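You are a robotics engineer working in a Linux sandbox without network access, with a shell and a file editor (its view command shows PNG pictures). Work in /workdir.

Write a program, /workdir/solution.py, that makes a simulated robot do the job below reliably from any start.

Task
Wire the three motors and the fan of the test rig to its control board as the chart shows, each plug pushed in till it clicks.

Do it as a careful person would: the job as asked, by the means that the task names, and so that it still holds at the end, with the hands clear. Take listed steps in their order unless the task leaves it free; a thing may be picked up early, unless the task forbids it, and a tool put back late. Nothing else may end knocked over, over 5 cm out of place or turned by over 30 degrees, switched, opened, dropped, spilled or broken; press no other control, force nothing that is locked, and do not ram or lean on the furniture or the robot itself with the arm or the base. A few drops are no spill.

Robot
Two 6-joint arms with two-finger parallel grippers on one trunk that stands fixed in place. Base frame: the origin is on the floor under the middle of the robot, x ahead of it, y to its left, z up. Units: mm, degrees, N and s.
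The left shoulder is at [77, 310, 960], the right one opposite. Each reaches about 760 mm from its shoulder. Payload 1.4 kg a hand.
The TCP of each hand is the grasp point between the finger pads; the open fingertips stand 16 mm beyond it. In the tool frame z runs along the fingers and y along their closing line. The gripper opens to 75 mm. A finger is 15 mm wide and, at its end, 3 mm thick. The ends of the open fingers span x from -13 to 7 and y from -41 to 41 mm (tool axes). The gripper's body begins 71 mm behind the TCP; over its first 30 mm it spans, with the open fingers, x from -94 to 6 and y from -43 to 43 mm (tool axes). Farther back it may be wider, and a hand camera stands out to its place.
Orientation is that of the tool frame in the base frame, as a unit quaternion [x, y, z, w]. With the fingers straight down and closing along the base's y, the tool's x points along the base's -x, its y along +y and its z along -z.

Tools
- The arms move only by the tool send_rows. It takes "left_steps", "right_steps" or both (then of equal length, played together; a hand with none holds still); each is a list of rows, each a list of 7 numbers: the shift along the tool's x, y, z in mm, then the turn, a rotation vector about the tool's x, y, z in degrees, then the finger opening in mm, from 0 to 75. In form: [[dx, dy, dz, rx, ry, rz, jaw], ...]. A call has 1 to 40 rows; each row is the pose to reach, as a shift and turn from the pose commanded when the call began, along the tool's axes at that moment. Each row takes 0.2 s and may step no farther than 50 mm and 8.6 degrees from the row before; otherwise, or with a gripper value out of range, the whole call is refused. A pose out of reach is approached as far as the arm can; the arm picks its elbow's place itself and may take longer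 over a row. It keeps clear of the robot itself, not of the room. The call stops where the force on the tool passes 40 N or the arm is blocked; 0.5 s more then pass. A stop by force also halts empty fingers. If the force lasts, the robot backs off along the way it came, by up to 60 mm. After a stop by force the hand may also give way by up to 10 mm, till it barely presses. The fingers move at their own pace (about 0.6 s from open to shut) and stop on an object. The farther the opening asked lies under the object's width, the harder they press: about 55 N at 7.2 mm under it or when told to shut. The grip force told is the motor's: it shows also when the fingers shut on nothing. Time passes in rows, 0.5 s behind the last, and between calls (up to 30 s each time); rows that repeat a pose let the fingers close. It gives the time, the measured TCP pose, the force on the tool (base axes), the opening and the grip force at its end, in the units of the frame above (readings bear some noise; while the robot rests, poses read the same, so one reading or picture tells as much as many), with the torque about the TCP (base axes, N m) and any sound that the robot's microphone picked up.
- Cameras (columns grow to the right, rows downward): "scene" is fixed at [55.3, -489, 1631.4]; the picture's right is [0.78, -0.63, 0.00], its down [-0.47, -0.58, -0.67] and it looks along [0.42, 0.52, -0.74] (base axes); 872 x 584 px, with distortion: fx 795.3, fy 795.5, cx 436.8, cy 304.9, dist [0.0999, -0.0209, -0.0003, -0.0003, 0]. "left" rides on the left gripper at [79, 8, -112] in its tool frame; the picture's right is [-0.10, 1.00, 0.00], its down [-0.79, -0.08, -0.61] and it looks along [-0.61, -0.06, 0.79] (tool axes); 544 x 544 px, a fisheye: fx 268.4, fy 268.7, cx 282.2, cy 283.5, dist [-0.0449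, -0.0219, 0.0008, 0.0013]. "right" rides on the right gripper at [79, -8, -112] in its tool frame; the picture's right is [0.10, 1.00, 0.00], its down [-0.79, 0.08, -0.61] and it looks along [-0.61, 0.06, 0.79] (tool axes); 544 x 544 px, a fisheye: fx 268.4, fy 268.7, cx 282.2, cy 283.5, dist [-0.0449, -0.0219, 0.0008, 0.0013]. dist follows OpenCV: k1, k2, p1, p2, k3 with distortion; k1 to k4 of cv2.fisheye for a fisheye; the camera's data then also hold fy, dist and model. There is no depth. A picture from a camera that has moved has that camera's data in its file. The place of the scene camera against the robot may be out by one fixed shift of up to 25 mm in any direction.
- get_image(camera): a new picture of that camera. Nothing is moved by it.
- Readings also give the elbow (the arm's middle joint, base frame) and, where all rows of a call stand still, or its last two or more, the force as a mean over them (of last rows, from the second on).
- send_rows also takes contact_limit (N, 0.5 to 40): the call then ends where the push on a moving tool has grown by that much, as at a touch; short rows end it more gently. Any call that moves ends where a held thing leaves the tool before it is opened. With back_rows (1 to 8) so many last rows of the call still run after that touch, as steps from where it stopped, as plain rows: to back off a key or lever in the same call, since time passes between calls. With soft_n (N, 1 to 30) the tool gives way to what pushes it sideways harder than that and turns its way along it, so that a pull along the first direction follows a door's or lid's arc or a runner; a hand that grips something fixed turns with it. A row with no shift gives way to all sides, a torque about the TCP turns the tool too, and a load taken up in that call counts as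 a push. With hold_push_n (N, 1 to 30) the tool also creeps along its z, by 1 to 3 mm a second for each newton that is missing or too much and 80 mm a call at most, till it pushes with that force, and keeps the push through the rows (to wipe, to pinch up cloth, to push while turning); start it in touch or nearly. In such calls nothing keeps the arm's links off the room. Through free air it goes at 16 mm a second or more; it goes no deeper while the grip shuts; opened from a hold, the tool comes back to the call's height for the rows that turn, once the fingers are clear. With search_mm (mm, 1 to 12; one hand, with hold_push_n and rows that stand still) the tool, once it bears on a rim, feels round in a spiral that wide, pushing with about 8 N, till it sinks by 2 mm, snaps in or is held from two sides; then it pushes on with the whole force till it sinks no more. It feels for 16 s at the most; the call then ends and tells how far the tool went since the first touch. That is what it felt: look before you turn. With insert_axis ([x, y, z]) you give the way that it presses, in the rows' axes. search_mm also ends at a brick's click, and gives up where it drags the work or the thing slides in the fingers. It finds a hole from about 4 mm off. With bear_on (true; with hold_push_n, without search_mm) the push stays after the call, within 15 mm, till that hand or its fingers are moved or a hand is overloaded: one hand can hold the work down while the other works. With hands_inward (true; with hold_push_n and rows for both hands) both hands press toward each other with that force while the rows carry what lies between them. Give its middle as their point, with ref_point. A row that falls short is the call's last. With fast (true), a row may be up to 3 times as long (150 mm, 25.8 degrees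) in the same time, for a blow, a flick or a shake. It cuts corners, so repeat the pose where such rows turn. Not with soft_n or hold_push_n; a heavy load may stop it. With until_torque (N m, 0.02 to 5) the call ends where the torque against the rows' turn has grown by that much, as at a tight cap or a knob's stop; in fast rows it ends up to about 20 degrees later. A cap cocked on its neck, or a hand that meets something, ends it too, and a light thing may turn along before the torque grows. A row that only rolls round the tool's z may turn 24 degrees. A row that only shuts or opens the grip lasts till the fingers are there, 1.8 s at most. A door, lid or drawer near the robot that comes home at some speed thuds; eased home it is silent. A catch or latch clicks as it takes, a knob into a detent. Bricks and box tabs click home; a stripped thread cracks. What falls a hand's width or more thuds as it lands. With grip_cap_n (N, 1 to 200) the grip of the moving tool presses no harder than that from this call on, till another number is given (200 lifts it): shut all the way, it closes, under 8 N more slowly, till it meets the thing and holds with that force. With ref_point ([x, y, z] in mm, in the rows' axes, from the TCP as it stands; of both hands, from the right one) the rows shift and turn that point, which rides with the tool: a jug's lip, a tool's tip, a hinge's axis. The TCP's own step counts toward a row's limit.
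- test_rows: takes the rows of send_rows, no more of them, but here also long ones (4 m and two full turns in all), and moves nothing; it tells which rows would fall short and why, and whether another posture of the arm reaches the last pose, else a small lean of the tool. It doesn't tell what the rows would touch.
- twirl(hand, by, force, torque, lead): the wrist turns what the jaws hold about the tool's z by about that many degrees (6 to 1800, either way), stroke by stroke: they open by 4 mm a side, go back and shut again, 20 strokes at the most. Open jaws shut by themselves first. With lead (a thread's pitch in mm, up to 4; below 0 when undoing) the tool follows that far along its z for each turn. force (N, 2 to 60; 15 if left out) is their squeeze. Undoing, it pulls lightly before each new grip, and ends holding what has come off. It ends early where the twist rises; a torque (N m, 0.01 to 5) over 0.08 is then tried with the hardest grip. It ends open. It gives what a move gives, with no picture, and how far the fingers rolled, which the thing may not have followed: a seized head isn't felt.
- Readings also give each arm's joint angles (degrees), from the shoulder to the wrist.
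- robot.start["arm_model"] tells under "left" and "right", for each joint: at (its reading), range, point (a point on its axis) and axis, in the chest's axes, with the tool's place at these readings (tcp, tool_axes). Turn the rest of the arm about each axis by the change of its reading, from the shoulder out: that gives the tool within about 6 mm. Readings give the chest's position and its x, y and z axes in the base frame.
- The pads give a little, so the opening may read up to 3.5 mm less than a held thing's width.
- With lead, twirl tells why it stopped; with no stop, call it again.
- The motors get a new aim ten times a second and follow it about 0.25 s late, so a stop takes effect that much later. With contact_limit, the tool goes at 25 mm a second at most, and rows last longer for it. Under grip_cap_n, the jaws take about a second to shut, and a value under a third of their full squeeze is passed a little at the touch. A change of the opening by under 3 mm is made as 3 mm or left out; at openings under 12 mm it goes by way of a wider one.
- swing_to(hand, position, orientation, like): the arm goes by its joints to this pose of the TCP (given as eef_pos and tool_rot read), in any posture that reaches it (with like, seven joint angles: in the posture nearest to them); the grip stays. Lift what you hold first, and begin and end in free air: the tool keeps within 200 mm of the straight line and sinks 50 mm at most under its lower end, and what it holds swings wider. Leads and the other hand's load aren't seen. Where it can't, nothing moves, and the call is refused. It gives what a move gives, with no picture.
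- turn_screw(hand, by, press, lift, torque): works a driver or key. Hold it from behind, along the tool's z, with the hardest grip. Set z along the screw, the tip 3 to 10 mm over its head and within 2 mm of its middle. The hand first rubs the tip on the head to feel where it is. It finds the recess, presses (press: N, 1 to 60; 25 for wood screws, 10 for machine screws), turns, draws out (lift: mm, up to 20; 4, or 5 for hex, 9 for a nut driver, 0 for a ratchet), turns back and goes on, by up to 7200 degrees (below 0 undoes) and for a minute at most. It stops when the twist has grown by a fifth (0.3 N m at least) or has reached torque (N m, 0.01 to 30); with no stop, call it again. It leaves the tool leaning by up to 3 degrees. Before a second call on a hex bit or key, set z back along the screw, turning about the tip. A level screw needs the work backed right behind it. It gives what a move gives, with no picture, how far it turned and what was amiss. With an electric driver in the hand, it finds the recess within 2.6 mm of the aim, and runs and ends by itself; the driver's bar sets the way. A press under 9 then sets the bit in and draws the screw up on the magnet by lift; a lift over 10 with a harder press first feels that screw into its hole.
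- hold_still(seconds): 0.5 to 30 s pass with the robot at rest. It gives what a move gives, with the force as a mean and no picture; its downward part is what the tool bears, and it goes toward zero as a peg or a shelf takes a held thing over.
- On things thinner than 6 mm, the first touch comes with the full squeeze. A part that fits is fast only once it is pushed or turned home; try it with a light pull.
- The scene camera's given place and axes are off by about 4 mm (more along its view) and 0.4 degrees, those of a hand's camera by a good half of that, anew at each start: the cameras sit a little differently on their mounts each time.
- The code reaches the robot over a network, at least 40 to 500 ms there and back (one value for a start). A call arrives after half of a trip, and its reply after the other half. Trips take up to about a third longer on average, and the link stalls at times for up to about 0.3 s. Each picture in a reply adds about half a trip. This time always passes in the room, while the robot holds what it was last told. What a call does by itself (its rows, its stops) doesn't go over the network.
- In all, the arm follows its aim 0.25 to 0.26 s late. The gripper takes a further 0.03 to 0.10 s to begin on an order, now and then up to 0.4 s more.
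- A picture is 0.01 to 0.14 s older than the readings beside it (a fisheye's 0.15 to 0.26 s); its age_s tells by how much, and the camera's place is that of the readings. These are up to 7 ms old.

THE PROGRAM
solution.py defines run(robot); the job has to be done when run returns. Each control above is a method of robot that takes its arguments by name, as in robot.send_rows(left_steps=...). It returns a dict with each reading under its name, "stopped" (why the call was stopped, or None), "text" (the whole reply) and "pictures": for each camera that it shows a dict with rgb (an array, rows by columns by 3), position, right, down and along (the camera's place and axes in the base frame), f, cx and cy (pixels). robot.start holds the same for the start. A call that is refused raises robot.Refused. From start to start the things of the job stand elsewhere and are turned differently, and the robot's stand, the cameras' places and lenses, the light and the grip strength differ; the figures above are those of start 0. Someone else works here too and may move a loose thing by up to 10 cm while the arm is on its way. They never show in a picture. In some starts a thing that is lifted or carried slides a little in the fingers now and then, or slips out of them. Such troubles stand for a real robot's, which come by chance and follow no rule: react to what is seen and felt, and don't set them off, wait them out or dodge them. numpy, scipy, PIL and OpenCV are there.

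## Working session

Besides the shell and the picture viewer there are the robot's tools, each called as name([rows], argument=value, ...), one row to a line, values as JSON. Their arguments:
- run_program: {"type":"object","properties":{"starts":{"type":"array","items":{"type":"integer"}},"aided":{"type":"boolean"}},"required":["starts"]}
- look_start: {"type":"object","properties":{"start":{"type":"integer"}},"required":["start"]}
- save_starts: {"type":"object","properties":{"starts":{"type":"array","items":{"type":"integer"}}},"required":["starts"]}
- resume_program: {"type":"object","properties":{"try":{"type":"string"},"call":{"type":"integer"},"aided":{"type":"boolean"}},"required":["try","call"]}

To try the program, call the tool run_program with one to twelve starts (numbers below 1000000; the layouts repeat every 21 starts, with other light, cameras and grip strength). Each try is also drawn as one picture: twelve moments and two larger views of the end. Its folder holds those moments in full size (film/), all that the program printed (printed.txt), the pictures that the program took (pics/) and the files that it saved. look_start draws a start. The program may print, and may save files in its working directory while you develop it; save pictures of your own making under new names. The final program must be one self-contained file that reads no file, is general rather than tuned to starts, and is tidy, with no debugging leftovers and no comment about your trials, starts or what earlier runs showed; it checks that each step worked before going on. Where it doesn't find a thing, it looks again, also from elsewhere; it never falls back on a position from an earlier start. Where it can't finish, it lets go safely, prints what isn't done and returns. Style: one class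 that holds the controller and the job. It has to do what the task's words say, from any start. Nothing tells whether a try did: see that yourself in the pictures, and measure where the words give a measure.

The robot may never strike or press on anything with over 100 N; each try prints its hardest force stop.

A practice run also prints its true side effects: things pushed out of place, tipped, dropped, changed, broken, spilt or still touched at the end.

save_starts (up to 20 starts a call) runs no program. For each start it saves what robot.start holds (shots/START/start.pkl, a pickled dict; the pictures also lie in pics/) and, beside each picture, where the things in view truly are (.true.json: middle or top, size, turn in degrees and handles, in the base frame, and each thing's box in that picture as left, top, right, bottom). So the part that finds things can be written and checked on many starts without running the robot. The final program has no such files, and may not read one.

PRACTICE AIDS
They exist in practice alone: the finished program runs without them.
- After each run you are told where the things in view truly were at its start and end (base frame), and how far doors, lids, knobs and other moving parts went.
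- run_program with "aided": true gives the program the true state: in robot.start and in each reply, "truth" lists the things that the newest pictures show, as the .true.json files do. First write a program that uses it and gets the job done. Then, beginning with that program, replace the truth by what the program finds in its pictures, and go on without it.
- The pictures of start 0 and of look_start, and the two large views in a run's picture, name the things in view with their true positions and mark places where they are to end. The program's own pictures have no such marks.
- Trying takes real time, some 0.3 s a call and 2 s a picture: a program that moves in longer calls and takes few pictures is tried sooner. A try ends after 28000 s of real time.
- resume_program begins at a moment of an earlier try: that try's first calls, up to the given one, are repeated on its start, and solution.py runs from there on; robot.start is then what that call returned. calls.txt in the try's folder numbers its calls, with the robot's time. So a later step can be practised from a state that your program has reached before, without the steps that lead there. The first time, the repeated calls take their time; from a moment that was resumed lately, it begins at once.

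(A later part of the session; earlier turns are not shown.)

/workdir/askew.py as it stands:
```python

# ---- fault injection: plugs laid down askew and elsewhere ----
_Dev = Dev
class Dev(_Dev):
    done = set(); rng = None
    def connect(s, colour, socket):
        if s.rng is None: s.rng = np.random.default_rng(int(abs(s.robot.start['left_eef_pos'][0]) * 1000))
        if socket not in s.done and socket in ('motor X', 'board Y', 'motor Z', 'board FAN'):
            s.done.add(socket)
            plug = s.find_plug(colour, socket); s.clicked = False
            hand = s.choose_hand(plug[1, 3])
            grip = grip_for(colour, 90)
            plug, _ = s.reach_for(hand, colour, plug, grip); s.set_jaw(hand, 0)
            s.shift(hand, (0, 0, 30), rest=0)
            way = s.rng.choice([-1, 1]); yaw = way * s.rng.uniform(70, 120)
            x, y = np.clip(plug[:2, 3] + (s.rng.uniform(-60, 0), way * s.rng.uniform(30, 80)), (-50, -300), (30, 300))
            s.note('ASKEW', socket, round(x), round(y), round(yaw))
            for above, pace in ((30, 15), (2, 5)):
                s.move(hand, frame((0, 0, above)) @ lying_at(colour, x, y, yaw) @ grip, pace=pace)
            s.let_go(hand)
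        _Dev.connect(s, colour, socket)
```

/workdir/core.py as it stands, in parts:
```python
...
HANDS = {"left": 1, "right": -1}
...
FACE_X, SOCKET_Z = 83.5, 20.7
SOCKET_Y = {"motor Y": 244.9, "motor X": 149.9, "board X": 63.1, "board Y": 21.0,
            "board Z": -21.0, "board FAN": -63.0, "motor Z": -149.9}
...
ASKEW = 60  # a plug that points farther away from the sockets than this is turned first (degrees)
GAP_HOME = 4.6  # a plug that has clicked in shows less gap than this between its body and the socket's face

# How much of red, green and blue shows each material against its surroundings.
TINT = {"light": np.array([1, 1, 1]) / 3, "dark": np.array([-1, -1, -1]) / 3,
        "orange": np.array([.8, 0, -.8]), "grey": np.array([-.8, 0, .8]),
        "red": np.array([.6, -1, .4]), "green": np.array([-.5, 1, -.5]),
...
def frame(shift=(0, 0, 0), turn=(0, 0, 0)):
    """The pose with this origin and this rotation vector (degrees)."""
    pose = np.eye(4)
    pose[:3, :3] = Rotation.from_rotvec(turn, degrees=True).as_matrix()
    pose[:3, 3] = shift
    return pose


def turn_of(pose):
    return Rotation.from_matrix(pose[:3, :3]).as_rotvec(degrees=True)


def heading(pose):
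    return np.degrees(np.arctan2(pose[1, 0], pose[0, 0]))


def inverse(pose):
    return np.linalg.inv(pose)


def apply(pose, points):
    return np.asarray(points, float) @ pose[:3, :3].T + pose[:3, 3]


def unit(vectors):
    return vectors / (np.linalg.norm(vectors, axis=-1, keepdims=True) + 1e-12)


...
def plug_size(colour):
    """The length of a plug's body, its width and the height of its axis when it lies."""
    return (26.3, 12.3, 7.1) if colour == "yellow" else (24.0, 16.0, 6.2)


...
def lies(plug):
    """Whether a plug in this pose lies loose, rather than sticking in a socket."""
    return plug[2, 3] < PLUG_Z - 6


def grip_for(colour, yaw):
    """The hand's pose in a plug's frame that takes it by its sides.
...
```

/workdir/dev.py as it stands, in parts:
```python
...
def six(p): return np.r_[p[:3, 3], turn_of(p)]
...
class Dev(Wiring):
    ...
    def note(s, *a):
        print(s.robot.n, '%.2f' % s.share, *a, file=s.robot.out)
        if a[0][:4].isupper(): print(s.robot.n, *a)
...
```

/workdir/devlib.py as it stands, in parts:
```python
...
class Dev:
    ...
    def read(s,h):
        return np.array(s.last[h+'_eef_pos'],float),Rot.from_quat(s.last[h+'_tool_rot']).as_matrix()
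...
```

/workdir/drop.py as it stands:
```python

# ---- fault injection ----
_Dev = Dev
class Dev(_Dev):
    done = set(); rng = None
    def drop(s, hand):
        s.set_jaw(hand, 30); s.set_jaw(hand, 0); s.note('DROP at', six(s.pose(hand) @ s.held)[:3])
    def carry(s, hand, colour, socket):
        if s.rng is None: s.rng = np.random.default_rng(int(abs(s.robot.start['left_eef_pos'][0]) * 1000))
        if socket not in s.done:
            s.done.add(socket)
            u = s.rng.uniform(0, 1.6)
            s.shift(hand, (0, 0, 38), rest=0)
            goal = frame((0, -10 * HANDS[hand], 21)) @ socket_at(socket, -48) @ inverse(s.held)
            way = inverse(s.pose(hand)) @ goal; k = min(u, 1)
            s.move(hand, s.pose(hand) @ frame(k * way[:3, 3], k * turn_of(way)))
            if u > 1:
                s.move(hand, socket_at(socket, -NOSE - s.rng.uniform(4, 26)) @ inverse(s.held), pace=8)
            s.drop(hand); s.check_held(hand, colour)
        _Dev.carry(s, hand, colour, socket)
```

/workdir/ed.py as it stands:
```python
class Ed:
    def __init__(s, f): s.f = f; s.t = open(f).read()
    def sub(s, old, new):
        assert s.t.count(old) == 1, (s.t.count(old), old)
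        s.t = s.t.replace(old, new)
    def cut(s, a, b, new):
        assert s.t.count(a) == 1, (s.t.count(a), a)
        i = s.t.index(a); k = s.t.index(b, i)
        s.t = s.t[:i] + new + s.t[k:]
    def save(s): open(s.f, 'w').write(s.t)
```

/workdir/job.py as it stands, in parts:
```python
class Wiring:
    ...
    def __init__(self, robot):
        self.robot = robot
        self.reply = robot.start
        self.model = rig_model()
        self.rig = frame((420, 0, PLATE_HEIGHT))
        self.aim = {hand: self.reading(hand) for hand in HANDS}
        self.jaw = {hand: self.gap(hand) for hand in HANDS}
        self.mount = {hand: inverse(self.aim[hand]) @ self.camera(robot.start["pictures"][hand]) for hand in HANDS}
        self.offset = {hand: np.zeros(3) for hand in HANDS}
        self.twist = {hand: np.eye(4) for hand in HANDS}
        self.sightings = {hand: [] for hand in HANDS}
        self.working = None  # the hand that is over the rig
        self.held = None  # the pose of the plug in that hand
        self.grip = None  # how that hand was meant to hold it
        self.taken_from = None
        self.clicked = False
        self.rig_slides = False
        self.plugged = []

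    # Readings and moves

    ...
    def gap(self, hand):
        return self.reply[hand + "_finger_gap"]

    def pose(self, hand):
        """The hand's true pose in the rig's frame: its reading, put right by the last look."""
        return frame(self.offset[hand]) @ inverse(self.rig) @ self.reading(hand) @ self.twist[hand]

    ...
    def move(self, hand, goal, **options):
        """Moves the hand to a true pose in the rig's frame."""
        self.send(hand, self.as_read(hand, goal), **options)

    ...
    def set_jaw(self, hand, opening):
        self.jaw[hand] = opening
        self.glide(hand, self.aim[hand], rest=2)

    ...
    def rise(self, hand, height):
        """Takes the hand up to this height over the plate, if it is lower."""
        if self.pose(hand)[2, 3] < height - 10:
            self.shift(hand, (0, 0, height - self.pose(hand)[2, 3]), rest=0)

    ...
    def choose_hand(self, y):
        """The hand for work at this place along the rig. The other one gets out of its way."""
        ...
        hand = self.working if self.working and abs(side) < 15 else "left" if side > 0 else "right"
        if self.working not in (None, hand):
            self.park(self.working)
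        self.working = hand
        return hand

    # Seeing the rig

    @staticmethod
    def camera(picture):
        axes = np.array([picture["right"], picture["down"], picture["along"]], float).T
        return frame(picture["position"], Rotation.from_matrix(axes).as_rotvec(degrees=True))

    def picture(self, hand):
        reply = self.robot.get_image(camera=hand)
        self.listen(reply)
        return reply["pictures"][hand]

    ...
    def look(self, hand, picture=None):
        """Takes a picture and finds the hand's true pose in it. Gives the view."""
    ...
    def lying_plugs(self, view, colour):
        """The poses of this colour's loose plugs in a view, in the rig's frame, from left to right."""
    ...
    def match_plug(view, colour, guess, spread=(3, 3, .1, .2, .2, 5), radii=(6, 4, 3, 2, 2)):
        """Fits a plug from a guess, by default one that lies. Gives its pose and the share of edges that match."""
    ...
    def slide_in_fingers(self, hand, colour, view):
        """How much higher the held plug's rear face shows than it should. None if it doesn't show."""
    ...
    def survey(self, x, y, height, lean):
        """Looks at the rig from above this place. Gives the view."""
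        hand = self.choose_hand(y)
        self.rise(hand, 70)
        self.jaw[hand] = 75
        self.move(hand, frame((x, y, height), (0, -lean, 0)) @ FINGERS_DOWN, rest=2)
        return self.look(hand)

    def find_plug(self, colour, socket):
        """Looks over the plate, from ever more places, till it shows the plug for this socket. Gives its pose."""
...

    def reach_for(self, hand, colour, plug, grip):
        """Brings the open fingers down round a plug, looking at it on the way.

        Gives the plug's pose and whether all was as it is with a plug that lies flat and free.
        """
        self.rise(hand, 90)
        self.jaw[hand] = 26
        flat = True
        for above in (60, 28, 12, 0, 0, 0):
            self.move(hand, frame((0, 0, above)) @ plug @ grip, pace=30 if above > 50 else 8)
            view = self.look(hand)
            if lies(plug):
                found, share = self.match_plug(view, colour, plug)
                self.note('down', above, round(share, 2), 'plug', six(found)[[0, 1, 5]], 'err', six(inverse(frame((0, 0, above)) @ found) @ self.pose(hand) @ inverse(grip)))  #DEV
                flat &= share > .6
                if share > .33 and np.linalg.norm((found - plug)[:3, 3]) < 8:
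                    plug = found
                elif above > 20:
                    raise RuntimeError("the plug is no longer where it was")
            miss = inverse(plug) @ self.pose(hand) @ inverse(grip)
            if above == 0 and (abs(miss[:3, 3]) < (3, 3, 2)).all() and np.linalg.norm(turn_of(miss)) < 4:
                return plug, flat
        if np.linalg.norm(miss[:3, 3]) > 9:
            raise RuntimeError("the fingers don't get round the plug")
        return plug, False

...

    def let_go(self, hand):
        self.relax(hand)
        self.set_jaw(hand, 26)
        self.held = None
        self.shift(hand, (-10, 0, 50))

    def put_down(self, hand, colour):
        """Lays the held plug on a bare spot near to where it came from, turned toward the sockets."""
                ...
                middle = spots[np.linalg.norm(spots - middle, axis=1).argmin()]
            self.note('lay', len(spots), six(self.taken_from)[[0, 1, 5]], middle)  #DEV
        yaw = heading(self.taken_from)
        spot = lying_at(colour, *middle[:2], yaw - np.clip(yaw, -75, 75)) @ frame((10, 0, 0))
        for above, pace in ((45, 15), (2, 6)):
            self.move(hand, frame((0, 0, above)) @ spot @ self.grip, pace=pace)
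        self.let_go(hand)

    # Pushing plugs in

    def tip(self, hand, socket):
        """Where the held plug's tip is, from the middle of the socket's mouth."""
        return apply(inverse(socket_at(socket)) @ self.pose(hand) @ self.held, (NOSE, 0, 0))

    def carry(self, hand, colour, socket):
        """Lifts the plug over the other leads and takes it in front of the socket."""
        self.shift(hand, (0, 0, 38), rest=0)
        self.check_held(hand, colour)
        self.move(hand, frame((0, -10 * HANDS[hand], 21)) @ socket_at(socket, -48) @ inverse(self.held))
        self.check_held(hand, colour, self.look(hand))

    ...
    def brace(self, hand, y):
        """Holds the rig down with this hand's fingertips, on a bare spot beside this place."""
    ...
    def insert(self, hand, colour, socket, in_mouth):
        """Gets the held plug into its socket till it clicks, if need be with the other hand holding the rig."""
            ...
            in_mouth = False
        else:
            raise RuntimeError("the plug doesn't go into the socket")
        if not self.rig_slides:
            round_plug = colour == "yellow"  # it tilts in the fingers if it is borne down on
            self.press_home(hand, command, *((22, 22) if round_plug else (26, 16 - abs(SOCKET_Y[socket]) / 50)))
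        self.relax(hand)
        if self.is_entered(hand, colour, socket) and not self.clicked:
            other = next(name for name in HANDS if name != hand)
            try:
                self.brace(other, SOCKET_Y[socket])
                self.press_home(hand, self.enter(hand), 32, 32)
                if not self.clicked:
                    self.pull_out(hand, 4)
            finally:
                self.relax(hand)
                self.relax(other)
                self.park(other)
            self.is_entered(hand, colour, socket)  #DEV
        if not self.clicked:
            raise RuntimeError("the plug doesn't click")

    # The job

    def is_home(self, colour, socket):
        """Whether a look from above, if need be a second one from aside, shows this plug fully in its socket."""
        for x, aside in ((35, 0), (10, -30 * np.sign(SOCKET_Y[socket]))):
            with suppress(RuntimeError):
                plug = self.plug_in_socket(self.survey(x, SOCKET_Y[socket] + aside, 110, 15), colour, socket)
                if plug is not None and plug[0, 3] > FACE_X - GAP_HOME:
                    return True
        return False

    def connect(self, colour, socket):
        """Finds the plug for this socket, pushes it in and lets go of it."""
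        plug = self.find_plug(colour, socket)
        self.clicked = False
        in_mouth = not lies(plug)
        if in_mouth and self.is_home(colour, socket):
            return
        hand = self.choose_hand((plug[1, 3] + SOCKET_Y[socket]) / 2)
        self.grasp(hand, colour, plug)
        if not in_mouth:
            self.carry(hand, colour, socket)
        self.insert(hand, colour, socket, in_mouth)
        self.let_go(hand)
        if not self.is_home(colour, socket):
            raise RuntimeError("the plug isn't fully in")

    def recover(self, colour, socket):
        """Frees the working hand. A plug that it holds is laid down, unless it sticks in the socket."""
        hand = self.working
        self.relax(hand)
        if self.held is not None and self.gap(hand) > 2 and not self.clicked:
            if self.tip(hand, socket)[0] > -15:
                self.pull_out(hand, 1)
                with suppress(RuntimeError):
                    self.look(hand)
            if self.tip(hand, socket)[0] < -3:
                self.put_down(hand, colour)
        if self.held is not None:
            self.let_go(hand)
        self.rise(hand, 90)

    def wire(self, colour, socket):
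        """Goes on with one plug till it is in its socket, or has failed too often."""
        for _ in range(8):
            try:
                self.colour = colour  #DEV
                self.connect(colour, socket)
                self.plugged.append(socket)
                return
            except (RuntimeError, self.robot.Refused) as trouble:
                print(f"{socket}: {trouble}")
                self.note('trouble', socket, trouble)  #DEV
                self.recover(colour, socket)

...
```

```bash
cd /workdir && python - <<'E'
from ed import Ed
e=Ed('core.py')
e.cut("GAP_HOME = 4.6","\n\n# How much of red","GAP_HOME, GAP_LATCHED = 4.2, 7.5  # the gap before a plug's body: when it is fully in, and the most that its latch allows")
e.save()
e=Ed('job.py')
e.sub("""        self.plugged = []

""","""        self.latched = set()  # the sockets whose click was heard
        self.plugged = []

""")
e.sub('''    @staticmethod
    def rough_plug''','''    def raised_plug(self, colour, plug):
        """Finds a plug that may lie on something by looks from two sides. Gives a level pose round its middle."""
        middle = np.array([-plug_size(colour)[0] / 2, 0, 0])
        x, y, height = apply(plug, middle)
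        across, through, way = np.zeros((3, 3)), np.zeros(3), np.zeros(3)
        for aside in (-70, 70):
            view = self.survey(min(x + 20, 40), y + aside, 85, 15)
            near = [seen for seen in self.lying_plugs(view, colour) if np.linalg.norm((seen - plug)[:3, 3]) < 35]
            if not near:
                raise RuntimeError("the plug is no longer where it was")
            eye = inverse(view["seen"])[:3, 3]
            ray = unit(apply(near[0], middle) - eye)
            off_ray = np.eye(3) - np.outer(ray, ray)
            across, through, way = across + off_ray, through + off_ray @ eye, way + near[0][:3, 0]
        x, y, z = np.linalg.solve(across, through)
        self.note('RAISED', six(plug)[[0, 1, 5]], np.r_[x, y, z, np.degrees(np.arctan2(way[1], way[0]))])  #DEV
        return frame((x, y, np.clip(z, height, 35)), (0, 0, np.degrees(np.arctan2(way[1], way[0])))) @ frame(-middle)

    @staticmethod
    def rough_plug''')
e.cut("    def reach_for(self","    def let_go",'''    def reach_for(self, hand, colour, plug, watch):
        """Brings the open fingers down round a plug. Tells whether they got there.

        With `watch` it keeps an eye on the plug, and gives up unless that lies flat where it was.
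        """
        self.rise(hand, 90)
        self.jaw[hand], self.grip, self.taken_from = 26, grip_for(colour, heading(plug)), plug
        for above in (60, 28, 12, 0, 0, 0):
            self.move(hand, frame((0, 0, above)) @ self.taken_from @ self.grip, pace=30 if above > 50 else 8)
            view = self.look(hand)
            if watch:
                found, share = self.match_plug(view, colour, self.taken_from)
                self.note('down', above, round(share, 2), 'plug', six(found)[[0, 1, 5]], 'err', six(inverse(frame((0, 0, above)) @ found) @ self.pose(hand) @ inverse(self.grip)))  #DEV
                if share < .5 or np.linalg.norm((found - self.taken_from)[:3, 3]) > 6:
                    return False
                self.taken_from = found
            miss = inverse(self.taken_from) @ self.pose(hand) @ inverse(self.grip)
            if above == 0 and (abs(miss[:3, 3]) < (3, 3, 2)).all() and np.linalg.norm(turn_of(miss)) < 4:
                return True
        return not watch and np.linalg.norm(miss[:3, 3]) < 7

    def grasp(self, hand, colour):
        """Shuts the fingers on the plug that they have reached for, and finds how it sits in them."""
        length, width, _ = plug_size(colour)
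        self.set_jaw(hand, 0)
        self.held = inverse(self.grip)
        if abs(self.gap(hand) - width) > 1.5:
            raise RuntimeError("the fingers didn't shut on the plug's sides")
        view = self.look(hand)
        self.held[[0, 2], 3] = (inverse(self.pose(hand)) @ self.taken_from)[[0, 2], 3]
        self.note('shut', self.gap(hand), self.reply[hand + '_grip_force'], six(self.grip @ self.held))  #DEV
        slide = self.slide_in_fingers(hand, colour, view)
        if slide is not None and -2.5 < slide < 4:
            tail = max(slide - .5, 0)  # how far the cable held the plug's rear end off the plate
            self.held = self.held @ frame((0, 0, slide - tail), (0, np.degrees(tail / length), 0))

''')
e.sub('''    # Pushing plugs in
''','''    def lay_straight(self, colour, plug):
        """Takes up a plug that points elsewhere or lies on something, and lays it on the bare plate."""
        plug = self.raised_plug(colour, plug)
        hand = self.choose_hand(plug[1, 3])
        if not self.reach_for(hand, colour, plug, watch=False):
            raise RuntimeError("the fingers don't get round the plug")
        self.grasp(hand, colour)
        self.put_down(hand, colour)

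    # Pushing plugs in
''')
e.sub("""            other = next(name for name in HANDS if name != hand)
            try:
                self.brace(other, SOCKET_Y[socket])
""","""            other = next(name for name in HANDS if name != hand)
            slides, self.rig_slides = self.rig_slides, False  # where the rig can't be held, one hand has to do
            try:
                self.brace(other, SOCKET_Y[socket])
                self.rig_slides = slides
""")
e.sub("""            raise RuntimeError("the plug doesn't click")
""","""            raise RuntimeError("the plug doesn't click")
        self.latched.add(socket)
""")
e.sub('''shows this plug fully in its socket."""
''','''shows this plug home in its socket."""
        most = GAP_LATCHED if socket in self.latched else GAP_HOME
''')
e.sub("plug[0, 3] > FACE_X - GAP_HOME:","plug[0, 3] > FACE_X - most:")
e.cut("    def connect(self","    def recover",'''    def connect(self, colour, socket):
        """Finds the plug for this socket, pushes it in and lets go of it. Tells whether it is home."""
        plug = self.find_plug(colour, socket)
        in_mouth = not lies(plug)
        if in_mouth and self.is_home(colour, socket):
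            return True
        self.latched.discard(socket)
        self.clicked = False
        hand = self.choose_hand((plug[1, 3] + SOCKET_Y[socket]) / 2)
        if abs(heading(plug)) >= ASKEW or not self.reach_for(hand, colour, plug, watch=not in_mouth):
            if not in_mouth:
                self.lay_straight(colour, plug)
            return False
        self.grasp(hand, colour)
        if not in_mouth:
            self.carry(hand, colour, socket)
        self.insert(hand, colour, socket, in_mouth)
        self.let_go(hand)
        return self.is_home(colour, socket)

''')
e.sub("""                self.connect(colour, socket)
                self.plugged.append(socket)
                return
""","""                if self.connect(colour, socket):
                    self.plugged.append(socket)
                    return
""")
e.save()
e=Ed('askew.py')
e.sub("""            grip = grip_for(colour, 90)
            plug, _ = s.reach_for(hand, colour, plug, grip); s.set_jaw(hand, 0)
""","""            grip = grip_for(colour, 90); s.rise(hand, 90); s.jaw[hand] = 26
            for above in (60, 20, 8, 0, 0): s.move(hand, frame((0, 0, above)) @ plug @ grip, pace=30 if above > 50 else 8); s.look(hand)
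            s.set_jaw(hand, 0)
""")
e.sub("        _Dev.connect(s","        return _Dev.connect(s")
e.save()
E
cat core.py job.py dev.py askew.py > solution.py; python -c "import ast;ast.parse(open('/workdir/solution.py').read())"
```

```text
(no output)
```

run_program(starts=[29,30,31,32])

```text
start 29: the program ran to its end; ended at 561 s after 437 calls; force stops 0; side effects: none; picture: runs/029_start29/film.png
truly, at the start (base frame, mm): green lead middle [379.0, 286.0, 757.0]; green plug middle [476.0, 337.0, 760.0], turned -90.0 degrees; green plug middle [476.0, 237.0, 760.0], turned -90.0 degrees; red lead middle [380.0, 131.0, 757.0]; red plug middle [477.0, 182.0, 760.0], turned -90.0 degrees; red plug middle [477.0, 82.0, 760.0], turned -90.0 degrees; blue lead middle [382.0, -24.0, 757.0]; blue plug middle [478.0, 27.0, 760.0], turned -90.0 degrees; blue plug middle [479.0, -73.0, 760.0], turned -90.0 degrees; fan lead middle [422.0, -208.0, 756.0]; yellow plug middle [479.0, -149.0, 761.0], turned -90.0 degrees
truly, at the end (base frame, mm): green lead middle [456.0, 185.0, 768.0]; green plug middle [536.0, 297.0, 776.0], turned -87.0 degrees; green plug middle [537.0, 74.0, 776.0], turned -92.0 degrees; red lead middle [440.0, 158.0, 763.0]; red plug middle [537.0, 202.0, 776.0], turned -90.0 degrees; red plug middle [537.0, 115.0, 776.0], turned -89.0 degrees; blue lead middle [444.0, -32.0, 764.0]; blue plug middle [538.0, 31.0, 776.0], turned -89.0 degrees; blue plug middle [539.0, -98.0, 776.0], turned -90.0 degrees; fan lead middle [452.0, -121.0, 760.0]; yellow plug middle [538.0, -11.0, 776.0], turned -90.0 degrees; test rig middle [465.0, 52.0, 782.0], turned -90.0 degrees
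18 ASKEW motor X 0 200 73
motor X: the plug is no longer where it was
38 RAISED [  7.8 201.2  30.6] [-11.1 189.8  20.9  26.7]
180 ASKEW board Y 3 128 -118
191 RAISED [ 11.7 112.4 -64.5] [  6.5 122.3   6.5 -60.9]
300 ASKEW motor Z 18 -75 97
357 ASKEW board FAN -8 -239 -98
368 RAISED [   0.1 -240.5  -75.6] [  -3.4 -227.     8.8  -77.2]
20 16 16 18 16 18 14

start 30: the program ran to its end; ended at 616 s after 411 calls; force stops 0; side effects: none; picture: runs/029_start30/film.png
truly, at the start (base frame, mm): green lead middle [327.0, 85.0, 757.0]; green plug middle [422.0, 137.0, 760.0], turned -89.0 degrees; green plug middle [425.0, 37.0, 760.0], turned -89.0 degrees; red lead middle [331.0, -71.0, 757.0]; red plug middle [426.0, -18.0, 760.0], turned -89.0 degrees; red plug middle [429.0, -118.0, 760.0], turned -89.0 degrees; blue lead middle [335.0, -225.0, 757.0]; blue plug middle [430.0, -173.0, 760.0], turned -89.0 degrees; blue plug middle [433.0, -273.0, 760.0], turned -89.0 degrees; fan lead middle [378.0, -409.0, 756.0]; yellow plug middle [435.0, -348.0, 761.0], turned -89.0 degrees; test rig middle [417.0, -148.0, 782.0], turned -89.0 degrees; wiring chart middle [700.0, -176.0, 873.0], turned -91.0 degrees
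truly, at the end (base frame, mm): green lead middle [408.0, -16.0, 768.0]; green plug middle [487.0, 98.0, 776.0], turned -85.0 degrees; green plug middle [492.0, -125.0, 776.0], turned -92.0 degrees; red lead middle [394.0, -41.0, 764.0]; red plug middle [489.0, 4.0, 776.0], turned -90.0 degrees; red plug middle [491.0, -83.0, 776.0], turned -89.0 degrees; blue lead middle [400.0, -232.0, 764.0]; blue plug middle [492.0, -168.0, 776.0], turned -87.0 degrees; blue plug middle [496.0, -296.0, 776.0], turned -89.0 degrees; fan lead middle [410.0, -319.0, 760.0]; yellow plug middle [494.0, -209.0, 776.0], turned -89.0 degrees; test rig middle [420.0, -148.0, 782.0], turned -89.0 degrees; wiring chart middle [700.0, -176.0, 873.0], turned -91.0 degrees
18 ASKEW motor X -17 82 -84
152 ASKEW board Y -20 251 72
166 RAISED [ -9.4 253.5  70.8] [-17.5 235.6  13.9  69.5]
272 ASKEW motor Z -1 -82 79
329 ASKEW board FAN 7 -261 -118
340 RAISED [  14.1 -267.7  -98. ] [  14.8 -254.    10.4 -100. ]
16 18 20 18 16 20 18

start 31: the program ran to its end; ended at 564 s after 387 calls; force stops 0; side effects: none; picture: runs/029_start31/film.png
truly, at the start (base frame, mm): green lead middle [336.0, 45.0, 757.0]; green plug middle [435.0, 92.0, 760.0], turned -92.0 degrees; green plug middle [431.0, -8.0, 760.0], turned -92.0 degrees; red lead middle [331.0, -110.0, 757.0]; red plug middle [430.0, -63.0, 760.0], turned -92.0 degrees; red plug middle [427.0, -163.0, 760.0], turned -92.0 degrees; blue lead middle [327.0, -264.0, 757.0]; blue plug middle [425.0, -218.0, 760.0], turned -92.0 degrees; blue plug middle [422.0, -318.0, 760.0], turned -92.0 degrees; fan lead middle [360.0, -450.0, 756.0]; yellow plug middle [420.0, -393.0, 761.0], turned -92.0 degrees
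truly, at the end (base frame, mm): green lead middle [413.0, -59.0, 768.0]; green plug middle [494.0, 52.0, 776.0], turned -87.0 degrees; green plug middle [493.0, -170.0, 776.0], turned -94.0 degrees; red lead middle [399.0, -84.0, 763.0]; red plug middle [493.0, -43.0, 776.0], turned -86.0 degrees; red plug middle [493.0, -129.0, 776.0], turned -90.0 degrees; blue lead middle [400.0, -272.0, 764.0]; blue plug middle [494.0, -213.0, 776.0], turned -90.0 degrees; blue plug middle [494.0, -342.0, 776.0], turned -89.0 degrees; fan lead middle [407.0, -364.0, 760.0]; yellow plug middle [493.0, -255.0, 777.0], turned -91.0 degrees; test rig middle [421.0, -192.0, 782.0], turned -90.0 degrees; wiring chart middle [690.0, -230.0, 873.0], turned -90.0 degrees
18 ASKEW motor X 8 168 107
147 ASKEW board Y 1 143 -108
247 ASKEW motor Z -31 -91 89
303 ASKEW board FAN 18 -246 -111
314 RAISED [  30.  -257.8  -96.4] [  29.6 -242.9   11.2  -97.1]
14 16 16 18 22 18 20

start 32: the program ran to its end; ended at 503 s after 407 calls; force stops 0; side effects: none; picture: runs/029_start32/film.png
truly, at the start (base frame, mm): green lead middle [339.0, 239.0, 757.0]; green plug middle [435.0, 291.0, 760.0], turned -89.0 degrees; green plug middle [437.0, 191.0, 760.0], turned -89.0 degrees; red lead middle [342.0, 84.0, 757.0]; red plug middle [438.0, 136.0, 760.0], turned -89.0 degrees; red plug middle [440.0, 36.0, 760.0], turned -89.0 degrees; blue lead middle [345.0, -71.0, 757.0]; blue plug middle [440.0, -19.0, 760.0], turned -89.0 degrees; blue plug middle [442.0, -119.0, 760.0], turned -89.0 degrees; fan lead middle [386.0, -255.0, 756.0]; yellow plug middle [444.0, -194.0, 761.0], turned -89.0 degrees
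truly, at the end (base frame, mm): green lead middle [416.0, 139.0, 768.0]; green plug middle [496.0, 251.0, 776.0], turned -86.0 degrees; green plug middle [499.0, 29.0, 776.0], turned -93.0 degrees; red lead middle [402.0, 114.0, 763.0]; red plug middle [498.0, 156.0, 776.0], turned -88.0 degrees; red plug middle [499.0, 70.0, 776.0], turned -89.0 degrees; blue lead middle [407.0, -78.0, 764.0]; blue plug middle [500.0, -15.0, 776.0], turned -88.0 degrees; blue plug middle [503.0, -143.0, 776.0], turned -89.0 degrees; fan lead middle [416.0, -165.0, 759.0]; yellow plug middle [500.0, -56.0, 775.0], turned -89.0 degrees; test rig middle [427.0, 5.0, 782.0], turned -89.0 degrees
18 ASKEW motor X 18 188 88
146 ASKEW board Y 16 243 77
158 RAISED [ 17.6 251.6  75.3] [  6.1 227.5  20.   78.3]
264 ASKEW motor Z 2 -74 101
319 ASKEW board FAN -36 -159 98
339 RAISED [ -21.9 -153.6   51.1] [ -30.3 -163.7    8.3   51.5]
16 18 16 16 18 16 12
```

```bash
cd /workdir && sed -i 's/u = s.rng.uniform(0, 1.6)/u = s.rng.uniform(0.1, .9) if socket in ("board Y", "board FAN") else s.rng.uniform(0, 1.6)/' drop.py && cat core.py job.py dev.py drop.py > solution.py
```

```text
(no output)
```

run_program(starts=[33,34,35,36,37,38])

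```text
start 33: the program ran to its end; ended at 868 s after 556 calls; force stops 0; side effects: none; picture: runs/030_start33/film.png
truly, at the start (base frame, mm): green lead middle [320.0, 97.0, 757.0]; green plug middle [416.0, 148.0, 760.0], turned -89.0 degrees; green plug middle [417.0, 48.0, 760.0], turned -89.0 degrees; red lead middle [322.0, -59.0, 757.0]; red plug middle [418.0, -7.0, 760.0], turned -89.0 degrees; red plug middle [419.0, -107.0, 760.0], turned -89.0 degrees; blue lead middle [324.0, -213.0, 757.0]; blue plug middle [420.0, -162.0, 760.0], turned -89.0 degrees; blue plug middle [421.0, -262.0, 760.0], turned -89.0 degrees; fan lead middle [365.0, -397.0, 756.0]; yellow plug middle [423.0, -337.0, 761.0], turned -89.0 degrees; test rig middle [407.0, -137.0, 782.0], turned -89.0 degrees; wiring chart middle [699.0, -176.0, 873.0], turned -91.0 degrees
truly, at the end (base frame, mm): green lead middle [383.0, -7.0, 769.0]; green plug middle [469.0, 101.0, 776.0], turned -89.0 degrees; green plug middle [458.0, -122.0, 776.0], turned -96.0 degrees; red lead middle [366.0, -32.0, 764.0]; red plug middle [465.0, 7.0, 776.0], turned -94.0 degrees; red plug middle [460.0, -81.0, 776.0], turned -92.0 degrees; blue lead middle [359.0, -225.0, 764.0]; blue plug middle [456.0, -165.0, 776.0], turned -90.0 degrees; blue plug middle [450.0, -293.0, 776.0], turned -93.0 degrees; fan lead middle [362.0, -311.0, 760.0]; yellow plug middle [455.0, -206.0, 776.0], turned -93.0 degrees; test rig middle [385.0, -140.0, 782.0], turned -93.0 degrees; wiring chart middle [699.0, -176.0, 873.0], turned -91.0 degrees
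20 DROP at [ 31.4 153.1  46.1]
motor X: the plug has slipped out of the fingers
79 DROP at [30.4 45.8 44.6]
board X: the plug has slipped out of the fingers
137 DROP at [ 48.  245.1  21.4]
motor Y: the plug has slipped out of the fingers
209 DROP at [ 32.4 104.4  39.8]
board Y: the plug has slipped out of the fingers
283 DROP at [ 36.1 -12.6  45.1]
board Z: the plug has slipped out of the fingers
344 LOST rig
board Z: the rig isn't in sight
420 DROP at [  36.7 -139.4   42.8]
motor Z: the plug has slipped out of the fingers
490 DROP at [  28.4 -166.9   43. ]
board FAN: the plug has slipped out of the fingers
18 18 16! 12b 24b 32b! 22b 20b 10b

start 34: the program ran to its end; ended at 718 s after 455 calls; force stops 0; side effects: none; picture: runs/030_start34/film.png
truly, at the start (base frame, mm): green lead middle [331.0, 338.0, 757.0]; green plug middle [427.0, 388.0, 760.0], turned -90.0 degrees; green plug middle [428.0, 288.0, 760.0], turned -90.0 degrees; red lead middle [332.0, 182.0, 757.0]; red plug middle [428.0, 233.0, 760.0], turned -90.0 degrees; red plug middle [429.0, 133.0, 760.0], turned -90.0 degrees; blue lead middle [334.0, 28.0, 757.0]; blue plug middle [430.0, 78.0, 760.0], turned -90.0 degrees; blue plug middle [431.0, -22.0, 760.0], turned -90.0 degrees; fan lead middle [374.0, -157.0, 756.0]; yellow plug middle [431.0, -97.0, 761.0], turned -90.0 degrees; test rig middle [417.0, 103.0, 782.0], turned -90.0 degrees; wiring chart middle [690.0, 80.0, 873.0], turned -91.0 degrees
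truly, at the end (base frame, mm): green lead middle [415.0, 238.0, 769.0]; green plug middle [493.0, 352.0, 776.0], turned -86.0 degrees; green plug middle [499.0, 129.0, 776.0], turned -91.0 degrees; red lead middle [400.0, 212.0, 764.0]; red plug middle [495.0, 257.0, 776.0], turned -89.0 degrees; red plug middle [498.0, 170.0, 776.0], turned -88.0 degrees; blue lead middle [407.0, 20.0, 764.0]; blue plug middle [500.0, 86.0, 776.0], turned -88.0 degrees; blue plug middle [503.0, -42.0, 776.0], turned -90.0 degrees; fan lead middle [418.0, -67.0, 760.0]; yellow plug middle [501.0, 44.0, 776.0], turned -88.0 degrees; test rig middle [427.0, 105.0, 782.0], turned -88.0 degrees
20 DROP at [ 28.4 133.7  43.7]
motor X: the plug has slipped out of the fingers
78 DROP at [25.5 33.9 41.8]
board X: the plug has slipped out of the fingers
136 DROP at [ 53.9 244.5  22.7]
motor Y: the plug has slipped out of the fingers
194 DROP at [ 35.7 127.7  44.6]
board Y: the plug has slipped out of the fingers
255 DROP at [ 50.4 -20.4  22.5]
board Z: the plug has slipped out of the fingers
313 DROP at [  64.7 -148.9   26.1]
motor Z: the plug has slipped out of the fingers
373 DROP at [ 33.3 -71.2  45.4]
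board FAN: the plug has slipped out of the fingers
22 22 24 20 18 20 20! 20b

start 35: the program ran to its end; ended at 648 s after 422 calls; force stops 0; side effects: none; picture: runs/030_start35/film.png
truly, at the start (base frame, mm): green lead middle [337.0, 244.0, 757.0]; green plug middle [436.0, 290.0, 760.0], turned -92.0 degrees; green plug middle [432.0, 190.0, 760.0], turned -92.0 degrees; red lead middle [331.0, 89.0, 757.0]; red plug middle [430.0, 136.0, 760.0], turned -92.0 degrees; red plug middle [426.0, 36.0, 760.0], turned -92.0 degrees; blue lead middle [326.0, -65.0, 757.0]; blue plug middle [424.0, -19.0, 760.0], turned -92.0 degrees; blue plug middle [420.0, -119.0, 760.0], turned -92.0 degrees; fan lead middle [357.0, -252.0, 756.0]; yellow plug middle [418.0, -194.0, 761.0], turned -92.0 degrees; test rig middle [412.0, 6.0, 782.0], turned -92.0 degrees; wiring chart middle [697.0, -10.0, 873.0], turned -92.0 degrees
truly, at the end (base frame, mm): green lead middle [410.0, 139.0, 769.0]; green plug middle [494.0, 248.0, 776.0], turned -90.0 degrees; green plug middle [486.0, 25.0, 776.0], turned -94.0 degrees; red lead middle [393.0, 114.0, 764.0]; red plug middle [491.0, 154.0, 776.0], turned -93.0 degrees; red plug middle [488.0, 66.0, 776.0], turned -91.0 degrees; blue lead middle [388.0, -78.0, 764.0]; blue plug middle [485.0, -18.0, 776.0], turned -92.0 degrees; blue plug middle [480.0, -146.0, 776.0], turned -93.0 degrees; fan lead middle [392.0, -165.0, 760.0]; yellow plug middle [483.0, -60.0, 776.0], turned -92.0 degrees; test rig middle [413.0, 6.0, 782.0], turned -92.0 degrees
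20 DROP at [ 21.4 133.2  40. ]
motor X: the plug has slipped out of the fingers
75 DROP at [34.6 46.2 45.7]
board X: the plug has slipped out of the fingers
133 DROP at [ 25.  267.9  44. ]
motor Y: the plug has slipped out of the fingers
189 DROP at [ 32.3 102.5  46.9]
board Y: the plug has slipped out of the fingers
250 DROP at [ 63.1 -22.1  20.8]
board Z: the plug has slipped out of the fingers
307 DROP at [  31.  -136.4   42.4]
motor Z: the plug has slipped out of the fingers
362 DROP at [  25.4 -152.1   45.5]
board FAN: the plug has slipped out of the fingers
18 16 20 16 18 18 18

start 36: the program ran to its end; ended at 708 s after 447 calls; force stops 0; side effects: none; picture: runs/030_start36/film.png
truly, at the start (base frame, mm): green lead middle [325.0, 50.0, 757.0]; green plug middle [423.0, 98.0, 760.0], turned -91.0 degrees; green plug middle [421.0, -2.0, 760.0], turned -91.0 degrees; red lead middle [322.0, -105.0, 757.0]; red plug middle [420.0, -57.0, 760.0], turned -91.0 degrees; red plug middle [418.0, -157.0, 760.0], turned -91.0 degrees; blue lead middle [319.0, -260.0, 757.0]; blue plug middle [416.0, -212.0, 760.0], turned -91.0 degrees; blue plug middle [414.0, -312.0, 760.0], turned -91.0 degrees; fan lead middle [354.0, -445.0, 756.0]; yellow plug middle [413.0, -387.0, 761.0], turned -91.0 degrees; test rig middle [404.0, -187.0, 782.0], turned -91.0 degrees
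truly, at the end (base frame, mm): green lead middle [399.0, -54.0, 769.0]; green plug middle [482.0, 56.0, 776.0], turned -89.0 degrees; green plug middle [477.0, -166.0, 776.0], turned -93.0 degrees; red lead middle [382.0, -77.0, 764.0]; red plug middle [479.0, -37.0, 776.0], turned -95.0 degrees; red plug middle [478.0, -125.0, 776.0], turned -91.0 degrees; blue lead middle [381.0, -271.0, 764.0]; blue plug middle [477.0, -209.0, 776.0], turned -91.0 degrees; blue plug middle [473.0, -338.0, 776.0], turned -92.0 degrees; fan lead middle [387.0, -359.0, 760.0]; yellow plug middle [475.0, -251.0, 776.0], turned -91.0 degrees; test rig middle [404.0, -187.0, 782.0], turned -91.0 degrees; wiring chart middle [690.0, -230.0, 873.0], turned -90.0 degrees
20 DROP at [ 31.9 151.3  46.6]
motor X: the plug has slipped out of the fingers
76 DROP at [67.4 65.3 23. ]
board X: the plug has slipped out of the fingers
131 DROP at [ 35.2 240.3  47.2]
motor Y: the plug has slipped out of the fingers
191 DROP at [ 23.5 160.6  41.7]
board Y: the plug has slipped out of the fingers
board Y: the plug is no longer where it was
211 RAISED [ 41.5 169.    7.3] [ 16.6 157.3  23.1  -4.7]
283 DROP at [ 32.6 -14.1  46. ]
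board Z: the plug has slipped out of the fingers
338 DROP at [  22.9 -128.3   43.3]
motor Z: the plug has slipped out of the fingers
392 DROP at [  23.5 -164.5   42.6]
board FAN: the plug has slipped out of the fingers
16 16 16 18 16 16 14

start 37: the program ran to its end; ended at 675 s after 496 calls; force stops 0; side effects: none; picture: runs/030_start37/film.png
truly, at the start (base frame, mm): green lead middle [351.0, 145.0, 757.0]; green plug middle [448.0, 195.0, 760.0], turned -90.0 degrees; green plug middle [448.0, 95.0, 760.0], turned -90.0 degrees; red lead middle [351.0, -10.0, 757.0]; red plug middle [448.0, 40.0, 760.0], turned -90.0 degrees; red plug middle [447.0, -60.0, 760.0], turned -90.0 degrees; blue lead middle [351.0, -165.0, 757.0]; blue plug middle [447.0, -115.0, 760.0], turned -90.0 degrees; blue plug middle [447.0, -215.0, 760.0], turned -90.0 degrees; fan lead middle [389.0, -350.0, 756.0]; yellow plug middle [448.0, -290.0, 761.0], turned -90.0 degrees; test rig middle [434.0, -90.0, 782.0], turned -90.0 degrees; wiring chart middle [690.0, -130.0, 873.0], turned -90.0 degrees
truly, at the end (base frame, mm): green lead middle [430.0, 43.0, 768.0]; green plug middle [512.0, 154.0, 776.0], turned -87.0 degrees; green plug middle [510.0, -69.0, 776.0], turned -94.0 degrees; red lead middle [415.0, 17.0, 764.0]; red plug middle [512.0, 59.0, 776.0], turned -91.0 degrees; red plug middle [511.0, -28.0, 776.0], turned -91.0 degrees; blue lead middle [415.0, -174.0, 764.0]; blue plug middle [510.0, -112.0, 776.0], turned -90.0 degrees; blue plug middle [508.0, -240.0, 776.0], turned -93.0 degrees; fan lead middle [422.0, -262.0, 760.0]; yellow plug middle [510.0, -154.0, 776.0], turned -91.0 degrees; test rig middle [438.0, -90.0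, 782.0], turned -91.0 degrees; wiring chart middle [690.0, -130.0, 873.0], turned -90.0 degrees
20 DROP at [ 29.  135.1  44. ]
motor X: the plug has slipped out of the fingers
81 DROP at [54.8 65.3 20.6]
board X: the plug has slipped out of the fingers
146 DROP at [ 59.1 244.9  21.3]
motor Y: the plug has slipped out of the fingers
217 DROP at [34.5 86.4 42. ]
board Y: the plug has slipped out of the fingers
283 DROP at [ 33.  -14.   45.8]
board Z: the plug has slipped out of the fingers
352 DROP at [  27.8 -132.1   42.6]
motor Z: the plug has slipped out of the fingers
422 DROP at [  24.6 -183.8   44. ]
board FAN: the plug has slipped out of the fingers
18 18 16! 10b 14b 16b 20b 22b

start 38: the program ran to its end; ended at 710 s after 458 calls; force stops 0; side effects: none; picture: runs/030_start38/film.png
truly, at the start (base frame, mm): green lead middle [301.0, 95.0, 757.0]; green plug middle [398.0, 145.0, 760.0], turned -90.0 degrees; green plug middle [398.0, 45.0, 760.0], turned -90.0 degrees; red lead middle [301.0, -60.0, 757.0]; red plug middle [397.0, -10.0, 760.0], turned -90.0 degrees; red plug middle [397.0, -110.0, 760.0], turned -90.0 degrees; blue lead middle [301.0, -215.0, 757.0]; blue plug middle [397.0, -165.0, 760.0], turned -90.0 degrees; blue plug middle [397.0, -265.0, 760.0], turned -90.0 degrees; fan lead middle [339.0, -400.0, 756.0]; yellow plug middle [398.0, -340.0, 761.0], turned -90.0 degrees; test rig middle [384.0, -140.0, 782.0], turned -90.0 degrees; wiring chart middle [646.0, -170.0, 873.0], turned -89.0 degrees
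truly, at the end (base frame, mm): green lead middle [379.0, -8.0, 769.0]; green plug middle [458.0, 105.0, 776.0], turned -86.0 degrees; green plug middle [460.0, -118.0, 776.0], turned -92.0 degrees; red lead middle [363.0, -33.0, 764.0]; red plug middle [460.0, 11.0, 776.0], turned -90.0 degrees; red plug middle [460.0, -77.0, 776.0], turned -89.0 degrees; blue lead middle [367.0, -226.0, 764.0]; blue plug middle [461.0, -161.0, 776.0], turned -88.0 degrees; blue plug middle [462.0, -289.0, 776.0], turned -90.0 degrees; fan lead middle [376.0, -312.0, 760.0]; yellow plug middle [462.0, -203.0, 776.0], turned -90.0 degrees; test rig middle [388.0, -140.0, 782.0], turned -89.0 degrees; wiring chart middle [646.0, -170.0, 873.0], turned -89.0 degrees
20 DROP at [ 30.9 147.3  45.5]
motor X: the plug has slipped out of the fingers
80 DROP at [31.7 57.7 46.7]
board X: the plug has slipped out of the fingers
138 DROP at [ 51.  242.4  22.9]
motor Y: the plug has slipped out of the fingers
196 DROP at [ 28.7 101.7  42.1]
board Y: the plug has slipped out of the fingers
253 DROP at [ 58.  -19.1  23.2]
board Z: the plug has slipped out of the fingers
310 DROP at [  51.7 -148.6   20.8]
motor Z: the plug has slipped out of the fingers
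384 DROP at [ 32.5 -69.3  45.7]
board FAN: the plug has slipped out of the fingers
14 18 18 20 20 20! 16b 22b
```

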